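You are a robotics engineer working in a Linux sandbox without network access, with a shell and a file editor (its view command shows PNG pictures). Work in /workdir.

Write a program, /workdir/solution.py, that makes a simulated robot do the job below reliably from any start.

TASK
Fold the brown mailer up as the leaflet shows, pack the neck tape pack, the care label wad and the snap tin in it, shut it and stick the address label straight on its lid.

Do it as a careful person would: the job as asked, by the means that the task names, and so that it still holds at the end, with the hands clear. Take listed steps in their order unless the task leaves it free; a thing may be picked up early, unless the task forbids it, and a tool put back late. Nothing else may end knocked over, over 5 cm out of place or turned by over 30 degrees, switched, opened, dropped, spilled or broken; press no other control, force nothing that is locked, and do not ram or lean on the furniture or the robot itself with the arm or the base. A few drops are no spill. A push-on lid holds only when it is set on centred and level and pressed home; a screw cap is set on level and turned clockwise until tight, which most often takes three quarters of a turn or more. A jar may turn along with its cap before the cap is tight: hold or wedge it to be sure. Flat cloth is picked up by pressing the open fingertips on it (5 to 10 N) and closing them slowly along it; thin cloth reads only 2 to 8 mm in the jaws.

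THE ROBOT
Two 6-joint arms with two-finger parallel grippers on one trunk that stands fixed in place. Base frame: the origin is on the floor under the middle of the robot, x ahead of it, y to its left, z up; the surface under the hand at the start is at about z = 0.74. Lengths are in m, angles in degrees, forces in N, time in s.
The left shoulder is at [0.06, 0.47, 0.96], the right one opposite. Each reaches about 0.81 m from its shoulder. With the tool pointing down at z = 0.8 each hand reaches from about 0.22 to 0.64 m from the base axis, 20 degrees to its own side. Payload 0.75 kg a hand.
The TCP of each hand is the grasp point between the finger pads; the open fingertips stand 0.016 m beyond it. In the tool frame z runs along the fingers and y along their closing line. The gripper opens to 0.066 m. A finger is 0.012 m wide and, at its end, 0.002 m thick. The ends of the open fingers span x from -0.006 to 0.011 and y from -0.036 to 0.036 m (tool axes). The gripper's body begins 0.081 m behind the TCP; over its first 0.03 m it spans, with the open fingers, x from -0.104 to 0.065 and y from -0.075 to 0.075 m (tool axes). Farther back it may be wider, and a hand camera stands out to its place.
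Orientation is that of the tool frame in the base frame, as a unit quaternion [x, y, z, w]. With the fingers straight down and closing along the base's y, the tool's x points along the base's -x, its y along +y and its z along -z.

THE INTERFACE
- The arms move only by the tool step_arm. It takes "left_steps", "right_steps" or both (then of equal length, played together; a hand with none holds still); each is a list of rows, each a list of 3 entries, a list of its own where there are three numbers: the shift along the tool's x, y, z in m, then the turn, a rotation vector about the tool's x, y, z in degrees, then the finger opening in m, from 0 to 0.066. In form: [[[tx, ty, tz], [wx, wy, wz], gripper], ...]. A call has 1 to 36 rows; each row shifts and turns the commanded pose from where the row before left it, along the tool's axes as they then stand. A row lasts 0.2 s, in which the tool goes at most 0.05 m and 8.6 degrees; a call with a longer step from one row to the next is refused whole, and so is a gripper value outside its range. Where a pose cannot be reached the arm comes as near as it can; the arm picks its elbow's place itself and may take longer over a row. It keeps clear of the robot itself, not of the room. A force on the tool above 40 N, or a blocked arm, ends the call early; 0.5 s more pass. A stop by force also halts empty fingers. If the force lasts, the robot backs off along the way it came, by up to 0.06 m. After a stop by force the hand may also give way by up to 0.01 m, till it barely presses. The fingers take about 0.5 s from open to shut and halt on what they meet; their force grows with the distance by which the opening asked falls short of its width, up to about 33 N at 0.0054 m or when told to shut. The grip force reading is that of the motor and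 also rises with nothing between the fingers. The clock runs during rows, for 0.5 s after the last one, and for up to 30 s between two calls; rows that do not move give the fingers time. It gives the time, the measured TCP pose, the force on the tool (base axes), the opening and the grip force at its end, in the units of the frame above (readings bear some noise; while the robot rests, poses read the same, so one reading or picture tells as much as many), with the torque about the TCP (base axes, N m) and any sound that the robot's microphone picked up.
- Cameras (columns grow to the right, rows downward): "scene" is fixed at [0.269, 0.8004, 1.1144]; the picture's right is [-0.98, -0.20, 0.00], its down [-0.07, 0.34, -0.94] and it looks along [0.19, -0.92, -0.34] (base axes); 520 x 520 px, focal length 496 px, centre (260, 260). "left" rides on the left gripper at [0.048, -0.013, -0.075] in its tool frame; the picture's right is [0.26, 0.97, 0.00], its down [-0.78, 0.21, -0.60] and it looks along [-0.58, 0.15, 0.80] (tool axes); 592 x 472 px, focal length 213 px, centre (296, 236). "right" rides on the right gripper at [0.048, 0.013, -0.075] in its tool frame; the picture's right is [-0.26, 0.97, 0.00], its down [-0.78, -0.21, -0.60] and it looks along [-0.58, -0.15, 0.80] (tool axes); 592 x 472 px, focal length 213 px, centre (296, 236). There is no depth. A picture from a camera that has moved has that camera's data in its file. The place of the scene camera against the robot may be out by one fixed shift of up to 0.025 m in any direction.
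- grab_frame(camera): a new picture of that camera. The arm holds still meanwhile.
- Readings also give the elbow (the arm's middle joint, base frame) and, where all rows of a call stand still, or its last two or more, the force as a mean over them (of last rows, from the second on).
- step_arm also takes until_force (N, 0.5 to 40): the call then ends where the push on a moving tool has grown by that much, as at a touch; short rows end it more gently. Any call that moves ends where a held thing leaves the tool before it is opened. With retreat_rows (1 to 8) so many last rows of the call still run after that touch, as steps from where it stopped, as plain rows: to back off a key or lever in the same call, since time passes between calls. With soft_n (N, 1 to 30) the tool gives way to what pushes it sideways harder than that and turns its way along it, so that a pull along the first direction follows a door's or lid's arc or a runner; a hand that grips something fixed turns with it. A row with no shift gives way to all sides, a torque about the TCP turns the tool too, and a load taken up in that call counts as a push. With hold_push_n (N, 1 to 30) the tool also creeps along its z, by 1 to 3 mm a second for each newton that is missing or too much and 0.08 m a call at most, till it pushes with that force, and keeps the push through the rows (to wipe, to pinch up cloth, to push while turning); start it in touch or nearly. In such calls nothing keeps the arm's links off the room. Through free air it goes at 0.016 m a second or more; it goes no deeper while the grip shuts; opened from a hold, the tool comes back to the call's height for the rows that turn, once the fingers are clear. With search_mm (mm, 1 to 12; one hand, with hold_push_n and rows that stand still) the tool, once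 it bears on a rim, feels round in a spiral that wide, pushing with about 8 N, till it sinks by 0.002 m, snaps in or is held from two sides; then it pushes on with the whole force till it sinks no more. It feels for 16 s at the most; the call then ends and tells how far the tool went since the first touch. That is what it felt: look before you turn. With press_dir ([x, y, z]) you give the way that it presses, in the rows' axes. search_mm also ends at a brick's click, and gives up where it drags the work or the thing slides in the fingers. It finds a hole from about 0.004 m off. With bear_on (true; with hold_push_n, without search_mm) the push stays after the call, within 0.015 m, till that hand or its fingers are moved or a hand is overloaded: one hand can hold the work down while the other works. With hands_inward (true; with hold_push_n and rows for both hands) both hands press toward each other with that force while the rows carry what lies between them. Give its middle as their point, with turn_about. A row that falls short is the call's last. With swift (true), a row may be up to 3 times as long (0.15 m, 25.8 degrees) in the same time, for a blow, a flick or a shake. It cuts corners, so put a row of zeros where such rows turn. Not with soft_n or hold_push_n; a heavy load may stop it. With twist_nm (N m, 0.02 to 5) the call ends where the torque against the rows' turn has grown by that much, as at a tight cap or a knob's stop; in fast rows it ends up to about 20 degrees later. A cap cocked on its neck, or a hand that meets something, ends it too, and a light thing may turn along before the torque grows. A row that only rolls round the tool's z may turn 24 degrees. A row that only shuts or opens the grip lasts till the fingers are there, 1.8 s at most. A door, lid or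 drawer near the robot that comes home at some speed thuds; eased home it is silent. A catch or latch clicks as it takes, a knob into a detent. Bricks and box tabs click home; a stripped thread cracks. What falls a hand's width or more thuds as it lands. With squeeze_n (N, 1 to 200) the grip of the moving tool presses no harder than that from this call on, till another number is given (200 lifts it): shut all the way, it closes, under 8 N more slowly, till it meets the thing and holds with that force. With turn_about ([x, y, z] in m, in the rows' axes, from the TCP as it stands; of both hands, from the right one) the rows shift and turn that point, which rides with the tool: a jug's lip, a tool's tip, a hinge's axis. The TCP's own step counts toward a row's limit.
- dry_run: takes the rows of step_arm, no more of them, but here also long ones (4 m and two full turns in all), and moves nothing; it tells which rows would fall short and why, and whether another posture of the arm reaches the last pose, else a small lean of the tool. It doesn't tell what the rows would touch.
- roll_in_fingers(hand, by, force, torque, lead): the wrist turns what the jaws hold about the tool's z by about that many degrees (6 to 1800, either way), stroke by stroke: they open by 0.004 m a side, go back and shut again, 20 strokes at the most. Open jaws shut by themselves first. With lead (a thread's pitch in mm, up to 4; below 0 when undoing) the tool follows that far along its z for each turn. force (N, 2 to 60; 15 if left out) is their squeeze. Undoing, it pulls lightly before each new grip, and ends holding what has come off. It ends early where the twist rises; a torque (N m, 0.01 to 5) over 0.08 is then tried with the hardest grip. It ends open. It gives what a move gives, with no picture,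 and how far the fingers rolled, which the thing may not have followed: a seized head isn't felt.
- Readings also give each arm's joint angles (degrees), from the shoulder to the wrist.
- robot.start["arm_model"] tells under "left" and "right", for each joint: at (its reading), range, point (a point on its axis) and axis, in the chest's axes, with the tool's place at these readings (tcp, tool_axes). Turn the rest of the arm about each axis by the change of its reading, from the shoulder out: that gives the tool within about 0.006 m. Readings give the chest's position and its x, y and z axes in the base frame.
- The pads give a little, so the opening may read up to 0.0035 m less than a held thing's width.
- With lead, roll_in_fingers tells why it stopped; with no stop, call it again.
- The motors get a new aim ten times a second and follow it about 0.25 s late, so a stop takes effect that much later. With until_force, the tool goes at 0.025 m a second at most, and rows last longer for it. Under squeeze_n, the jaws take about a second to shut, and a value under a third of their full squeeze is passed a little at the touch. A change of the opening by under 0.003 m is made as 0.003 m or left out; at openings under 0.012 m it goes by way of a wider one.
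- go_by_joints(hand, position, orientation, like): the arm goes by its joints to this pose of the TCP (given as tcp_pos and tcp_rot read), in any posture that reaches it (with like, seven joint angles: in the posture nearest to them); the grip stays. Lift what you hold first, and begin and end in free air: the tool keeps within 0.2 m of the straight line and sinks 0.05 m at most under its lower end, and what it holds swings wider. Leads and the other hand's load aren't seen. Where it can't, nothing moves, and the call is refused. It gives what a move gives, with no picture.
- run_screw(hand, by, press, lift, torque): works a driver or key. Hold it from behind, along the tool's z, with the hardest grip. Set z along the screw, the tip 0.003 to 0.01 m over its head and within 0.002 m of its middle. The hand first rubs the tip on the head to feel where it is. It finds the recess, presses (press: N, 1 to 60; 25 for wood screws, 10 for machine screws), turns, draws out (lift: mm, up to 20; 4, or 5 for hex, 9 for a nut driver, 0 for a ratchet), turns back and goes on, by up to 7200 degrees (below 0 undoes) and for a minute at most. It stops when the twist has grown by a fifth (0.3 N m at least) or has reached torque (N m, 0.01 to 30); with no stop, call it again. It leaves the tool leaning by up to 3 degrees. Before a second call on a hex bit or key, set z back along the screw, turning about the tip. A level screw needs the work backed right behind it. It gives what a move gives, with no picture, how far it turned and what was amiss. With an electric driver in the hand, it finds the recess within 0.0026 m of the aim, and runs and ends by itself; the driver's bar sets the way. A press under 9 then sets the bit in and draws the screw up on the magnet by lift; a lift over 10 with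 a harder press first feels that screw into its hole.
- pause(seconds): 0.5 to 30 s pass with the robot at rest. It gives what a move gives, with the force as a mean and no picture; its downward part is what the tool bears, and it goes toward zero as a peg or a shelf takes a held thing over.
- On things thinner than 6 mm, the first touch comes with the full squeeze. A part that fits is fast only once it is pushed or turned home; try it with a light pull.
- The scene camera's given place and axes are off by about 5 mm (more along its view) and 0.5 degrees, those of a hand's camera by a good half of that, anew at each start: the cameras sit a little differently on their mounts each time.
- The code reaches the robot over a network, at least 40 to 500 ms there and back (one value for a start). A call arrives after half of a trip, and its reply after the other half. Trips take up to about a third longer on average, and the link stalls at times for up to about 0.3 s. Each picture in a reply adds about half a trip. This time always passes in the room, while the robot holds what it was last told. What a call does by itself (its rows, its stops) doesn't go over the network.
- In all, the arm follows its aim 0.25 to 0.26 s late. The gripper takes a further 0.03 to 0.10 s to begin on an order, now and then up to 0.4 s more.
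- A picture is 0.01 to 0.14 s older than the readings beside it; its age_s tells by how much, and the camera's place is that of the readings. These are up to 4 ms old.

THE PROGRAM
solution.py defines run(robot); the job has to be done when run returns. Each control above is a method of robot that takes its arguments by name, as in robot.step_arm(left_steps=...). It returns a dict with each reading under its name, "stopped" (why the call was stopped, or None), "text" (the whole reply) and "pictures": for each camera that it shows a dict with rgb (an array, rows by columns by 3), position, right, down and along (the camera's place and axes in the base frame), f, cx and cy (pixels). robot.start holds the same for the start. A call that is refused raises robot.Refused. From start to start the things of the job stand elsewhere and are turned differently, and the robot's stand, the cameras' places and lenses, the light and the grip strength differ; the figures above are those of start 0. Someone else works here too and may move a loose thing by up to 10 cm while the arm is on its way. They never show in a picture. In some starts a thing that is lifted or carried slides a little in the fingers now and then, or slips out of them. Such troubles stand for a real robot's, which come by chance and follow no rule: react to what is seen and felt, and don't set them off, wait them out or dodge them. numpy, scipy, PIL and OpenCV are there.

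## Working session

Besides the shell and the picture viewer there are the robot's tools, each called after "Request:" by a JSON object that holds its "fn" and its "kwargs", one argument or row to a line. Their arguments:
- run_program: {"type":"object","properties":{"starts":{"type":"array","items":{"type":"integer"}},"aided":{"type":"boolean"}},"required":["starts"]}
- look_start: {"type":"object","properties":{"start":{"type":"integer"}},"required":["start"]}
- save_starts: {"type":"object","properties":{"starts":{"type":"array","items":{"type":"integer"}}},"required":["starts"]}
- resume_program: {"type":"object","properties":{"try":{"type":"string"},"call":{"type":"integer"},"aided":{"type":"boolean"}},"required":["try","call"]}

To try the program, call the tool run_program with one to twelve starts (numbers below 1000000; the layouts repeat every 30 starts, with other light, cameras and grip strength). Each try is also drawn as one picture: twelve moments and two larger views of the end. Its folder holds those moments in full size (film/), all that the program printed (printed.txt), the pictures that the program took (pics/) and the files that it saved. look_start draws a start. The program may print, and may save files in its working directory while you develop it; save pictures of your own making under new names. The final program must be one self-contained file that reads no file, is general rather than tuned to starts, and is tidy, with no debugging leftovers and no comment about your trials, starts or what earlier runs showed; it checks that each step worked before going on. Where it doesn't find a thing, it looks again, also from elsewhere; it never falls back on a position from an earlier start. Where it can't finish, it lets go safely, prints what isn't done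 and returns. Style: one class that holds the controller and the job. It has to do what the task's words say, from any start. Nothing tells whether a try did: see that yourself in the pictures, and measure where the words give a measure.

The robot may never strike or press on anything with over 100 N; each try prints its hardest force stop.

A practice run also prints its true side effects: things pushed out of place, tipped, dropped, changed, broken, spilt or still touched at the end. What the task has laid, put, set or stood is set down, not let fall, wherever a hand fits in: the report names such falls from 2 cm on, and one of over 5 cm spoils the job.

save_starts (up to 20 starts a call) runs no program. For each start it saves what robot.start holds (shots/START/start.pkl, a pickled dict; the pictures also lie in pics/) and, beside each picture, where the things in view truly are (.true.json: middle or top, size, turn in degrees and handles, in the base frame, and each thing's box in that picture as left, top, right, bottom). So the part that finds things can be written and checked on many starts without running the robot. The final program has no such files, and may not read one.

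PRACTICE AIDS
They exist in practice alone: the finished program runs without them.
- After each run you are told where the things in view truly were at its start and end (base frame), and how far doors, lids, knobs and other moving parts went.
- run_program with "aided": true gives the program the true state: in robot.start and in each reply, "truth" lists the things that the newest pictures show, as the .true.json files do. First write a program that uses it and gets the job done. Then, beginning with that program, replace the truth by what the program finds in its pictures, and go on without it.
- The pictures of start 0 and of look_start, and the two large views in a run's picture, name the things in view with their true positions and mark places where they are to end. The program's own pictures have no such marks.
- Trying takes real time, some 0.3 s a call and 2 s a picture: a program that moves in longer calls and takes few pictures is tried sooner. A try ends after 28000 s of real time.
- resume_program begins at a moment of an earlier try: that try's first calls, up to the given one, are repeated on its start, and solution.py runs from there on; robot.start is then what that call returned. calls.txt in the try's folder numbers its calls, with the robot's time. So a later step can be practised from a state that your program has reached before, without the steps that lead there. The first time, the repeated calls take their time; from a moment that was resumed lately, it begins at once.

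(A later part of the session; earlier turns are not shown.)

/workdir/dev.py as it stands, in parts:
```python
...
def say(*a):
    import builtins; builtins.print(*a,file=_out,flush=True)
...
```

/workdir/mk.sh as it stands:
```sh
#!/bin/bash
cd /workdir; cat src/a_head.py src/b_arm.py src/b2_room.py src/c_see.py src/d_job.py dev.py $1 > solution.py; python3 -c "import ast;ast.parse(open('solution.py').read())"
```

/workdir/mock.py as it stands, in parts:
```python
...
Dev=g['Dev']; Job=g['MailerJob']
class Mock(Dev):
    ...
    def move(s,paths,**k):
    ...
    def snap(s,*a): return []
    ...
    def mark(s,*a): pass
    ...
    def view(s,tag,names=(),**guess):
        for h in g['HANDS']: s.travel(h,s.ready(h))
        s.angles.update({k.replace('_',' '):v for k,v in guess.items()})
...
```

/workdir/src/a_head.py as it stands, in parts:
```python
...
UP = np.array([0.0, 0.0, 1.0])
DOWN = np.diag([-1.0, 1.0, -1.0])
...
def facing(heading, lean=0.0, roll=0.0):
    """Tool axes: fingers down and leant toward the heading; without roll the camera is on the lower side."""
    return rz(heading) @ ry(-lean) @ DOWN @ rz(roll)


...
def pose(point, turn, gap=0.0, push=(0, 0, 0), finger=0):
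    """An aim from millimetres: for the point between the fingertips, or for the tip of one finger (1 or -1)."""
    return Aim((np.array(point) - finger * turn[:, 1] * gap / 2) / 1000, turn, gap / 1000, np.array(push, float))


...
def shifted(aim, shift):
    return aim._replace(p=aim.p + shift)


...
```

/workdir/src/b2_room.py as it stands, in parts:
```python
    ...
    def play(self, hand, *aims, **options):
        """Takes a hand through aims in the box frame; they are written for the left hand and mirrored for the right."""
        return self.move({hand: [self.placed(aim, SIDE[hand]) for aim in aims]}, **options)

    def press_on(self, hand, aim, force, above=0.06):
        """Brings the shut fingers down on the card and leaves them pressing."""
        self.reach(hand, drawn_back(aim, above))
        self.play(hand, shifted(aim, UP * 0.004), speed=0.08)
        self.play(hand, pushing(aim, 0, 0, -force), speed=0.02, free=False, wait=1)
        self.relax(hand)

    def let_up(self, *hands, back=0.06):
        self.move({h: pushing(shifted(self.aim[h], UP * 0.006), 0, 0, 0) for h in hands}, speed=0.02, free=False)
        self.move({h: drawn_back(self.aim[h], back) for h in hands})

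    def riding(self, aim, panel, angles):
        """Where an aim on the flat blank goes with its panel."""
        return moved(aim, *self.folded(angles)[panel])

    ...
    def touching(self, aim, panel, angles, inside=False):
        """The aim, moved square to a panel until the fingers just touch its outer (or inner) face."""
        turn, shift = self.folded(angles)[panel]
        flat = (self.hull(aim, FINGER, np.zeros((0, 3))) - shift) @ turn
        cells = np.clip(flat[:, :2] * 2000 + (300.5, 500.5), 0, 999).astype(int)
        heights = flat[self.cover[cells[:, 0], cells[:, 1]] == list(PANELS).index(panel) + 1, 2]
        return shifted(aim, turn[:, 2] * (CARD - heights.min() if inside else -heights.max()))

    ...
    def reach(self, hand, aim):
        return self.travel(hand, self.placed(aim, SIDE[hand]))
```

```bash
cd /workdir && cat > e21.py <<'E'
def run(robot):
    j=Dev(robot,'/workdir/runs/038_start5/front2.pkl'); j.box=np.array([0.4015,0.045,2.8]); j.angles.update(back=64,lid=0)
    L,R='left','right'
    j.press_on(L,pose((-15,165,4),facing(-90,15,0),60),14)
    def push(b): return j.touching(pose(j.riding(pose((-104,12,0),DOWN),'front',{'front':b}).p*1000,facing(-15,10,-15),60),'front',{'front':b})
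    b0=j.angles['front']-8
    j.reach(R,shifted(push(b0),UP*0.04+(-0.003,0,0))); j.play(R,push(b0),speed=0.05)
    for top in (155,163,171,179):
        j.play(R,*[push(b) for b in np.linspace(b0+10,top,8)],speed=0.06,wait=1,free=False); j.snap(f'at{top}',R)
        b0=70; j.play(R,*[push(b) for b in np.linspace(top,b0,6)],speed=0.08,wait=2); j.snap('rest',R)
        if j.spy.truth['front wall']['now']>87: break
    j.move({R:shifted(j.aim[R],UP*0.06)}); j.let_up(L)
    j.view('front3',('front','back','lid'),front=88); j.mark('front3')
    j.press_on(R,pose((0,125,4),facing(-90,15,0),50),12)
    T=facing(-90,5,0); f=1 if T[0,1]>0 else -1
    def ear(du,v,gap=45,w=22): return pose((-56.6+du,v,w),T,gap,finger=f)
    j.reach(L,ear(-26,128,w=90)); j.play(L,ear(-26,128))
    j.play(L,ear(0,126),ear(16,114),speed=0.05); j.snap('a',L)
    j.play(L,ear(28,98),speed=0.05); j.snap('b',L)
    for g in (24,18,12,6):
        j.play(L,ear(30,82),ear(26,68),speed=0.05)
        j.play(L,ear(g-2,68,g),speed=0.02,wait=2); j.snap(f'g{g}',L); say('gap',j.reading['left_finger_gap'])
        j.play(L,ear(26,68),ear(30,82),ear(30,100),ear(25,120),speed=0.05,wait=1); j.snap('rest',L)
        if j.spy.truth['left front ear']['now']>84: break
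        j.play(L,ear(28,98),speed=0.05)
    j.play(L,ear(25,125,w=90)); j.let_up(R); j.mark('ear1')
E
python3 mock.py e21.py && ./mk.sh e21.py
```

```text
  line 9 right ease(j1)=7
  line 10 right ease(j1)=7
  line 21 left other=16
  line 22 left other=16
  line 23 left other=16
  line 21 left other=16
  line 22 left other=16
  line 23 left other=16
  line 21 left other=16
  line 22 left other=16
  line 23 left other=16
  line 21 left other=16
  line 22 left other=17
  line 23 left other=16
mock ok
```

```bash
cd /workdir && ls && wc -l src/*.py dev.py mock.py design.py && cat mk.sh last.sh && cat src/a_head.py
```

```text
ba.py
base0.py
dbg
design.py
dev.py
e1.py
e10.py
e11.py
e12.py
e13.py
e14.py
e15.py
e16.py
e17.py
e18.py
e19.py
e2.py
e20.py
e21.py
e3.py
e4.py
e5.py
e6.py
e7.py
e8.py
e9.py
flat.py
geo.py
gripview.py
gv2.py
kfit.py
kfit2.py
kin.py
kin_inc.py
last.sh
lay.py
leaf.py
mk.sh
mock.py
mont.py
moves.pkl
off.py
pics
rect.py
runs
shots
solution.py
src
start0
stiff.py
t1.py
truth.py
  170 src/a_head.py
   84 src/b2_room.py
  220 src/b_arm.py
  266 src/c_see.py
   42 src/d_job.py
  104 dev.py
   46 mock.py
   78 design.py
 1010 total
#!/bin/bash
cd /workdir; cat src/a_head.py src/b_arm.py src/b2_room.py src/c_see.py src/d_job.py dev.py $1 > solution.py; python3 -c "import ast;ast.parse(open('solution.py').read())"
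#!/bin/bash
cd /workdir; D=$(ls -d runs/*/ | sort | tail -1); echo $D; cat $D/out.txt | cut -c1-260
ls $D/s[0-9]*.png >/dev/null 2>&1 && python3 - "$D" "${1:-4}" "${2:-0.8}" <<'P'
import sys,glob
from mont import mont
mont(sorted(glob.glob(sys.argv[1]+'s[0-9]*.png')),'dbg/a.png',int(sys.argv[2]),float(sys.argv[3]),rot=False)
P
"""Folds a roll-end mailer, packs it, shuts it and labels it.

Lengths are in metres and angles in degrees. The box frame has its origin under
the middle of the mailer's floor, u toward the lid, v to the left and w up.
"""
from collections import namedtuple

import cv2
import numpy as np
from scipy.ndimage import map_coordinates
from scipy.spatial import cKDTree
from scipy.spatial.transform import Rotation

HANDS = ("left", "right")
SIDE = {"left": 1, "right": -1}
OTHER = {"left": "right", "right": "left"}
UP = np.array([0.0, 0.0, 1.0])
DOWN = np.diag([-1.0, 1.0, -1.0])
TABLE = 0.74
PLINTH = (0.184, 0.86)  # the robot's plinth: below this height the hands keep ahead of this x
OPEN = 0.066
ROW_TIME = 0.2

# The arm: links, joint ranges, stiffness (N m a degree) and where the fingertips end.
UPPER_ARM = np.array([0.06, 0.0, 0.3])
FOREARM = 0.3
HAND = 0.1997
TIP = 0.016
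RANGES = np.array([[-173, 173], [-102, 68], [14, 176], [-173, 173], [-103, 124], [-173, 173]])
STIFFNESS = np.radians([130.0, 190.0, 230.0, 30.0, 60.0, 20.0])

# Spread of an arm's unknowns: joint zeros, joint give, joint play, camera shift and turn, foot shift and tilt.
ARM_SPREAD = np.array([1.0, 0.6, 0.6, 2.0, 2.0, 2.5] + [0.03, 0.08, 0.3, 0.3] + [0.1, 0.1]
                      + [0.0025] * 3 + [0.25] * 3 + [0.001] * 3 + [0.15] * 2)

CARD = 0.003
Aim = namedtuple("Aim", "p turn gap push", defaults=(None, (0.0, 0.0, 0.0)))
Panel = namedtuple("Panel", "parent hinge out outline")


def rot(vector):
    """Rotation matrix of a rotation vector in degrees."""
    return cv2.Rodrigues(np.radians(np.asarray(vector, float)))[0]


def rotvec(matrix):
    return Rotation.from_matrix(matrix).as_rotvec(degrees=True)


def rx(angle):
    return rot([angle, 0, 0])


def ry(angle):
    return rot([0, angle, 0])


def rz(angle):
    return rot([0, 0, angle])


def unit(vector):
    vector = np.asarray(vector, float)
    return vector / (np.linalg.norm(vector, axis=-1, keepdims=True) + 1e-12)


def wrap(angle, period=360.0):
    return (angle + period / 2) % period - period / 2


def facing(heading, lean=0.0, roll=0.0):
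    """Tool axes: fingers down and leant toward the heading; without roll the camera is on the lower side."""
    return rz(heading) @ ry(-lean) @ DOWN @ rz(roll)


def pointing(along, camera):
    """Tool axes from the way the fingers point and the side the camera is on."""
    z = unit(along)
    x = unit(camera - z * np.dot(camera, z))
    return np.column_stack([x, np.cross(z, x), z])


def pose(point, turn, gap=0.0, push=(0, 0, 0), finger=0):
    """An aim from millimetres: for the point between the fingertips, or for the tip of one finger (1 or -1)."""
    return Aim((np.array(point) - finger * turn[:, 1] * gap / 2) / 1000, turn, gap / 1000, np.array(push, float))


def moved(aim, turn, shift):
    return Aim(turn @ aim.p + shift, turn @ aim.turn, aim.gap, turn @ aim.push)


def pushing(aim, *force):
    return aim._replace(push=np.array(force, float))


def shifted(aim, shift):
    return aim._replace(p=aim.p + shift)


def drawn_back(aim, distance):
    return aim._replace(p=aim.p - aim.turn[:, 2] * distance, push=np.zeros(3))


def sin(angle):
    return np.sin(np.radians(angle))


def cos(angle):
    return np.cos(np.radians(angle))


def mailer_panels():
    """The blank as it lies flat: each panel's parent, hinge, way out from the hinge and outline (mm)."""
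    def mirrored(half):
        return half + [(u, -v) for u, v in half[::-1]]

    panels = {
        "floor": (None, (0, 0), (1, 0), mirrored([(-56.6, 93.2), (56.6, 93.2)])),
        "front": ("floor", (-56.6, 0), (-1, 0),
                  mirrored([(-109.3, 0.1), (-112.3, 7.3), (-119.6, 10.3), (-119.6, 90), (-56.6, 90)])),
        "back": ("floor", (56.6, 0), (1, 0), mirrored([(56.6, 90), (119.6, 90)])),
        "lid": ("back", (119.6, 0), (1, 0), mirrored([(119.6, 82.3), (229, 82.3)])),
        "tuck": ("lid", (229, 0), (1, 0), mirrored([(229, 77.6), (268.7, 77.6), (281.4, 72.3), (286.7, 59.6)])),
    }
    ear = [(59.7, 90), (59.7, 139.7), (62.7, 142.7), (101.8, 142.7), (116.8, 115.9), (116.8, 90)]
    inner = [(53.9, 163.2), (51, 224.7), (39, 224.7), (38, 227.5), (20, 227.5), (19, 224.7)]
    wing = [(122, 81.6), (126.5, 98.3), (136, 111.6), (149, 122.8), (166, 136.3), (204.2, 136.3), (223.1, 83),
            (223.1, 81.6)]
    sided = {
        "front ear": ("front", 90, [(-u, v) for u, v in ear]),
        "back ear": ("back", 90, ear),
        "outer": ("floor", 93.2, [(-58.1, 93.2), (-58.1, 156.3), (58.1, 156.3), (58.1, 93.2)]),
        "top": ("outer", 156.3, [(-53.9, 156.3), (-53.9, 163.2), (53.9, 163.2), (53.9, 156.3)]),
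        "inner": ("top", 163.2, inner + [(-u, v) for u, v in inner[::-1]]),
        "wing": ("lid", 81.6, wing),
    }
    for hand, side in SIDE.items():
        for name, (parent, hinge, outline) in sided.items():
            parent = f"{hand} {parent}" if parent in sided else parent
            panels[f"{hand} {name}"] = (parent, (0, side * hinge), (0, side), [(u, side * v) for u, v in outline])
    return {name: Panel(parent, np.array([*hinge, 500 * CARD]) / 1000, np.array([*out, 0.0]), np.array(outline) / 1000)
            for name, (parent, hinge, out, outline) in panels.items()}


def block(xs, ys, behind, step=15):
    """Points all over a block of the gripper (mm; tool axes, from the fingertips)."""
    spans = [np.linspace(a, b, max(2, round((b - a) / step) + 1)) for a, b in (xs, ys, behind)]
    return np.stack(np.meshgrid(*spans), -1).reshape(-1, 3) * (0.001, 0.001, -0.001)


def finger_edges():
    """Points along the four edges of the finger on the +y side (tool axes, from its tip)."""
    behind = np.r_[0:56:4, 60:90:8]
    width = np.interp(behind, (0, 14, 40, 55, 70), (7, 8.5, 21, 28, 24))
    faces = (behind / 16, np.interp(behind, (0, 40, 55), (2.5, 21, 25)))
    return np.vstack([np.c_[2 + side * width, face, -behind] for side in (-1, 1) for face in faces]) / 1000


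FINGER = finger_edges()
GRIPPER_BODY = np.vstack([block((-30, 30), (-75, 75), (97, 112)), block((-35, 30), (-30, 30), (125, 230), 30),
                          block((-110, -50), (-25, 25), (112, 150), 20), block((45, 65), (-25, 25), (83, 105), 20)])
PANELS = mailer_panels()
SLOTS = [np.array([(17.5, 84.6), (41.5, 84.6), (41.5, 89.3), (17.5, 89.3)]) * (su, sv) / 1000
         for su in (1, -1) for sv in (1, -1)]


class Setback(Exception):
    """A step did not work and could not be mended."""
```

```bash
cd /workdir && cat src/b_arm.py src/b2_room.py
```

```text
class MailerJob:
    def __init__(self, robot):
        self.robot = robot
        self.reading = robot.start
        self.shoulder = {h: np.array(robot.start["arm_model"][h]["point"][1]) + robot.start["chest position"]
                         for h in HANDS}
        self.errors = {h: np.zeros(len(ARM_SPREAD)) for h in HANDS}
        self.mount, self.command, self.aim, self.planned = {}, {}, {}, {}
        self.slack = {h: np.zeros(6) for h in HANDS}
        self.trim = {h: np.zeros((2, 6)) for h in HANDS}
        for h in HANDS:
            p, turn = self.read_pose(h)
            picture = robot.start["pictures"][h]
            self.mount[h] = (turn.T @ (picture["position"] - p), turn.T @ self.given_axes(picture))
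            self.take_over(h, OPEN)
        self.box = np.zeros(3)
        self.angles = dict.fromkeys(PANELS, 0.0)
        self.scene_pose = None
        self.prepare_model()

    # ---------------------------------------------------------------- kinematics

    def chain(self, hand, q):
        """Joint axes, points on them, and the TCP's place and axes for these joint angles."""
        s, shoulder = -SIDE[hand], self.shoulder[hand]
        waist = rz(s * q[0])
        upper = waist @ ry(q[1])
        fore = upper @ ry(q[2])
        elbow = shoulder + upper @ UPPER_ARM
        wrist = elbow + fore[:, 2] * FOREARM
        pitch = fore @ rz(s * q[3]) @ ry(q[4])
        turn = pitch @ rz(s * q[5])
        axes = np.array([s * UP, upper[:, 1], upper[:, 1], s * fore[:, 2], pitch[:, 1], s * turn[:, 2]])
        return axes, np.array([shoulder, shoulder, elbow, wrist, wrist, wrist]), wrist + turn[:, 2] * HAND, turn

    def solve(self, hand, p, turn, near=None):
        """Joint angles that put the TCP there, or None where it is too far."""
        s = -SIDE[hand]
        wrist = p - turn[:, 2] * HAND - self.shoulder[hand]
        upper, offset = np.linalg.norm(UPPER_ARM), np.arctan2(UPPER_ARM[0], UPPER_ARM[2])
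        cosine = (wrist @ wrist - upper ** 2 - FOREARM ** 2) / (2 * upper * FOREARM)
        if abs(cosine) > 1:
            return None
        bend = np.arccos(cosine)
        lean = np.arctan2(np.hypot(*wrist[:2]), wrist[2]) - np.arctan2(FOREARM * np.sin(bend), upper + FOREARM * cosine)
        waist, q1, q2 = np.degrees([np.arctan2(wrist[1], wrist[0]), lean - offset, bend + offset])
        m = (rz(waist) @ ry(q1 + q2)).T @ turn
        a, b, c = np.degrees([np.arctan2(m[1, 2], m[0, 2]), np.arccos(np.clip(m[2, 2], -1, 1)),
                              np.arctan2(m[2, 1], -m[2, 0])])
        ways = [np.array([s * waist, q1, q2, s * a, b, s * c]),
                np.array([s * waist, q1, q2, wrap(s * a + 180), -b, wrap(s * c + 180)])]
        return ways[0] if near is None else min(ways, key=lambda q: abs(wrap(q - near)).sum())

    def load(self, hand, q):
        """The torque that the arm's own weight puts on each joint."""
        axes, points, _, turn = self.chain(hand, q)
        masses = ((1, 0.8, 0.25 * points[1] + 0.75 * points[2]), (2, 0.75, (points[2] + points[3]) / 2),
                  (4, 0.75, points[3] + 0.085 * turn[:, 2]))
        torque = np.zeros(6)
        for last, mass, middle in masses:
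            arm = middle - points
            torque[:last + 1] += (9.8 * mass * (arm[:, 0] * axes[:, 1] - arm[:, 1] * axes[:, 0]))[:last + 1]
        return torque

    def joint_errors(self, hand, q, errors):
        torque = self.load(hand, q)
        shift = errors[:6].copy()
        shift[1:5] += errors[6:10] * torque[1:5]
        shift[3:5] += errors[10:12] * np.tanh(torque[3:5] / 0.05)
        return shift

    def true_pose(self, hand, q, errors=None):
        """Where the TCP truly is at these joint readings."""
        errors = self.errors[hand] if errors is None else errors
        p, turn = self.chain(hand, q + self.joint_errors(hand, q, errors))[2:]
        tilt = rot([*errors[21:23], 0])
        return self.shoulder[hand] + errors[18:21] + tilt @ (p - self.shoulder[hand]), tilt @ turn

    def joints_for(self, hand, tip, turn, near=None):
        """The joint readings at which the fingertips truly stand there, or None out of reach."""
        errors = self.errors[hand]
        back = rot([*errors[21:23], 0]).T
        p = self.shoulder[hand] + back @ (tip - TIP * turn[:, 2] - self.shoulder[hand] - errors[18:21])
        q = self.solve(hand, p, back @ turn, near)
        if q is None:
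            return None
        q = q - self.joint_errors(hand, q, errors)
        return q if np.all((q > RANGES[:, 0]) & (q < RANGES[:, 1])) else None

    def read_pose(self, hand):
        turn = Rotation.from_quat(self.reading[f"{hand}_tcp_rot"]).as_matrix()
        return np.array(self.reading[f"{hand}_tcp_pos"]), turn

    def joints(self, hand):
        coarse = np.delete(self.reading[f"{hand}_joint angles"], 2)
        fine = self.solve(hand, *self.read_pose(hand), coarse)
        return coarse if fine is None or abs(fine - coarse).max() > 1 else (fine + coarse) / 2

    def tip(self, hand):
        """The true place of the fingertips and the tool's axes."""
        p, turn = self.true_pose(hand, self.joints(hand))
        return p + TIP * turn[:, 2], turn

    # ---------------------------------------------------------------- motion

    def take_over(self, hand, gap):
        """Carries on from the measured pose, which is what the robot commands after a stop."""
        self.command[hand] = self.read_pose(hand)
        self.aim[hand] = Aim(*self.tip(hand), gap)
        self.planned[hand] = self.joints(hand)

    def jump(self, hand, tip, turn):
        """Goes by the joints to a pose in free air, which also pins down the commanded pose."""
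        q = self.joints_for(hand, tip, turn)
        p, axes = self.chain(hand, q)[2:]
        self.reading = self.robot.go_by_joints(hand=hand, position=p.tolist(), like=np.insert(q, 2, 0).tolist(),
                                               orientation=Rotation.from_matrix(axes).as_quat().tolist())
        self.take_over(hand, self.aim[hand].gap)
        if not self.reading["stopped"]:
            self.command[hand] = (p, axes)

    def lead(self, hand, q, slack):
        """How far the command has to lead each joint against its friction and sag."""
        torque = self.load(hand, q)
        friction = np.array([0.19, 0.5 + 0.08 * abs(torque[1]), 0.45, 0.18, 0.27, 0.17])
        sag = np.array([0, 0.2, 0.17, 0, 0.1, 0]) + np.array([0, 0.17, 0, 0.8, 0.55, 0]) * torque
        share = (slack + 1) / 2
        return slack * friction - sag + (1 - share) * self.trim[hand][0] + share * self.trim[hand][1]

    def give(self, hand, q, aim):
        """How far the command has to lie beyond each joint for the fingertips to push as the aim asks."""
        axes, points = self.chain(hand, q)[:2]
        return np.cross(axes, aim.p - points) @ np.asarray(aim.push) / STIFFNESS

    def rows_to(self, hand, aims):
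        """Rows of step_arm that take the hand through these aims, one row each."""
        poses, q, slack = [], self.planned[hand], self.slack[hand]
        wanted = q + self.give(hand, q, self.aim[hand])
        for aim in aims:
            before, q = q, self.joints_for(hand, aim.p, aim.turn, q)
            if q is None or abs(q - before).max() > 60:
                raise Setback(f"the {hand} hand cannot reach {np.round(aim.p, 3)}")
            before, wanted = wanted, q + self.give(hand, q, aim)
            slack = np.clip(slack + (wanted - before) / 0.08, -1, 1)
            poses.append((*self.chain(hand, wanted + self.lead(hand, q, slack))[2:], aim.gap))
        rows, (p, turn) = [], self.command[hand]
        for goal, axes, gap in poses:
            shift, spin = turn.T @ (goal - p), rotvec(turn.T @ axes)
            scale = max(1.0, np.linalg.norm(shift) / 0.049, np.linalg.norm(spin) / 8.5)
            rows.append([(shift / scale).tolist(), (spin / scale).tolist(), float(gap)])
            p, turn = p + turn @ shift / scale, turn @ rot(spin / scale)
        return rows, (p, turn), q, slack

    def move(self, paths, speed=0.12, spin=35.0, wait=0, free=True, **options):
        """Takes the hands through their aims together, in straight lines. Returns False after a stop by force."""
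        paths = {h: [path] if isinstance(path, Aim) else list(path) for h, path in paths.items()}
        steps, last = {h: [] for h in paths}, {h: self.aim[h] for h in paths}
        for i in range(max(map(len, paths.values()))):
            goals = {h: path[min(i, len(path) - 1)] for h, path in paths.items()}
            turns = {h: rotvec(last[h].turn.T @ goals[h].turn) for h in paths}
            count = max(max(np.linalg.norm(goals[h].p - last[h].p) / speed, np.linalg.norm(turns[h]) / spin)
                        for h in paths)
            count = max(1, int(np.ceil(count / ROW_TIME - 1e-6)))
            for h, goal in goals.items():
                a, gap = last[h], last[h].gap if goal.gap is None else goal.gap
                steps[h] += [Aim(a.p + (goal.p - a.p) * t, a.turn @ rot(turns[h] * t), gap,
                                 np.add(a.push, np.subtract(goal.push, a.push) * t))
                             for t in np.arange(1, count + 1) / count]
                last[h] = steps[h][-1]
        for h in paths:
            steps[h] += [last[h]] * wait
            self.rows_to(h, steps[h][::2] + steps[h][-1:])
        for first in range(0, max(map(len, steps.values())), 36):
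            plans = {h: self.rows_to(h, steps[h][first:first + 36]) for h in paths}
            self.reading = self.robot.step_arm(**{f"{h}_steps": plan[0] for h, plan in plans.items()}, **options)
            for h, (rows, self.command[h], self.planned[h], self.slack[h]) in plans.items():
                self.aim[h] = steps[h][first + len(rows) - 1]
            if self.reading["stopped"]:
                self.after_stop(paths)
                return False
        if free:
            for h in paths:
                self.learn_friction(h, 0.4)
        return True

    def after_stop(self, hands):
        for h in hands:
            self.take_over(h, self.aim[h].gap)

    def learn_friction(self, hand, gain):
        miss = self.planned[hand] - self.joints(hand)
        for row, way in enumerate((-1, 1)):
            driven = self.slack[hand] * way > 0.99
            self.trim[hand][row] = np.clip(self.trim[hand][row] + gain * miss * driven, -1.0, 1.0)

    def settle(self, *hands, within=0.0012, tries=3):
        """Nudges the joints until the fingertips stand at their aims."""
        for _ in range(tries):
            off = [h for h in hands if np.linalg.norm(self.tip(h)[0] - self.aim[h].p) > within]
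            if not off:
                return
            for h in off:
                self.learn_friction(h, 0.5)
                self.planned[h] = self.joints(h)
            self.move({h: self.aim[h] for h in off}, wait=1)

    def relax(self, hand):
        """Takes the lead against friction out of the command, so that the joints do not creep."""
        self.slack[hand] = np.zeros(6)
        rows, self.command[hand] = self.rows_to(hand, [self.aim[hand]])[:2]
        self.reading = self.robot.step_arm(**{f"{hand}_steps": rows})

    def grip(self, hand, gap, wait=2, **options):
        """Works the fingers alone and returns the opening that they reach."""
        self.aim[hand] = self.aim[hand]._replace(gap=gap)
        self.reading = self.robot.step_arm(**{f"{hand}_steps": [[[0, 0, 0], [0, 0, 0], gap]] * wait}, **options)
        if self.reading["stopped"]:
            self.after_stop([hand])
        return self.reading[f"{hand}_finger_gap"]


    # ---------------------------------------------------------------- clearances

    def placed(self, aim, side, box=None):
        """An aim in the room, from one in the box frame that is written for work on the left side."""
        box, mirror = self.box if box is None else box, np.diag([1, side, 1])
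        return moved(Aim(mirror @ aim.p, mirror @ aim.turn @ mirror, aim.gap, mirror @ aim.push), rz(box[2]), (*box[:2], TABLE))

    def play(self, hand, *aims, **options):
        """Takes a hand through aims in the box frame; they are written for the left hand and mirrored for the right."""
        return self.move({hand: [self.placed(aim, SIDE[hand]) for aim in aims]}, **options)

    def press_on(self, hand, aim, force, above=0.06):
        """Brings the shut fingers down on the card and leaves them pressing."""
        self.reach(hand, drawn_back(aim, above))
        self.play(hand, shifted(aim, UP * 0.004), speed=0.08)
        self.play(hand, pushing(aim, 0, 0, -force), speed=0.02, free=False, wait=1)
        self.relax(hand)

    def let_up(self, *hands, back=0.06):
        self.move({h: pushing(shifted(self.aim[h], UP * 0.006), 0, 0, 0) for h in hands}, speed=0.02, free=False)
        self.move({h: drawn_back(self.aim[h], back) for h in hands})

    def riding(self, aim, panel, angles):
        """Where an aim on the flat blank goes with its panel."""
        return moved(aim, *self.folded(angles)[panel])

    @staticmethod
    def hull(aim, fingers=FINGER[FINGER[:, 2] < -0.025], body=GRIPPER_BODY):
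        """Points on the gripper's hull, all but the ends of the fingers."""
        fingers = fingers + (0, aim.gap / 2, 0)
        return aim.p + np.vstack([fingers, fingers * (1, -1, 1), body]) @ aim.turn.T

    def touching(self, aim, panel, angles, inside=False):
        """The aim, moved square to a panel until the fingers just touch its outer (or inner) face."""
        turn, shift = self.folded(angles)[panel]
        flat = (self.hull(aim, FINGER, np.zeros((0, 3))) - shift) @ turn
        cells = np.clip(flat[:, :2] * 2000 + (300.5, 500.5), 0, 999).astype(int)
        heights = flat[self.cover[cells[:, 0], cells[:, 1]] == list(PANELS).index(panel) + 1, 2]
        return shifted(aim, turn[:, 2] * (CARD - heights.min() if inside else -heights.max()))

    def card_points(self, angles, box=None):
        """Points all over the mailer when it is folded so."""
        return self.place_points(self.folded(angles, box), *self.face)

    def comfort(self, hand, aim):
        """How far, in degrees, the arm stays from its joint stops and awkward postures at this aim."""
        q = self.joints_for(hand, aim.p, aim.turn)
        hull = self.hull(aim)
        if q is None or hull[hull[:, 2] < PLINTH[1], 0].min(initial=1) < PLINTH[0] or hull[:, 2].min() < TABLE + 0.006:
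            return -1.0
        if self.obstacles.query(hull, distance_upper_bound=0.02)[0].min() < 0.015:
            return -2.0
        return min((q - RANGES[:, 0]).min(), (RANGES[:, 1] - q).min(), q[2] - 25, q[4] - 8)

    def travel(self, hand, goal):
        """Goes to an aim in free air by turning the joints, swerving toward the resting place as far as needed."""
        rest = self.rest_aim(hand)
        first, last, home = self.planned[hand], *(self.joints_for(hand, aim.p, aim.turn) for aim in (goal, rest))
        if last is None:
            raise Setback(f"the {hand} hand cannot reach {np.round(goal.p, 3)}")
        things = cKDTree(np.vstack([self.card_points(self.angles, self.box), self.obstacles.data,
                                    self.hull(self.aim[OTHER[hand]])]))

        def room(aim):
            hull = self.hull(aim, FINGER[::3])
            return min(things.query(hull, distance_upper_bound=0.04)[0].min(), 0.03, hull[:, 2].min() - TABLE,
                       np.maximum(hull[:, 0] - PLINTH[0], hull[:, 2] - PLINTH[1]).min() + 0.02)

        routes = []
        for pull in (0.0, 0.2, 0.4, 0.7, 1.0):
            corners = [first, *(q + pull * (home - q) * (1, 1, 1, 1, 1, 0.5) for q in (first, last)), last]
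            aims = []
            for a, b in zip(corners, corners[1:]):
                for q in np.linspace(a, b, int(np.ceil(max(abs(b - a) / (4, 4, 5, 7, 7, 7.5)))) + 1)[1:]:
                    p, turn = self.true_pose(hand, q)
                    aims.append(Aim(p + TIP * turn[:, 2], turn, goal.gap))
            routes.append((min(map(room, aims + [goal])), -pull, aims + [goal]))
            if routes[-1][0] > min(room(goal), room(self.aim[hand])) - 0.003:
                break
        return self.move({hand: max(routes, key=lambda route: route[:2])[2]}, speed=0.24, spin=42)

    def reach(self, hand, aim):
        return self.travel(hand, self.placed(aim, SIDE[hand]))
```

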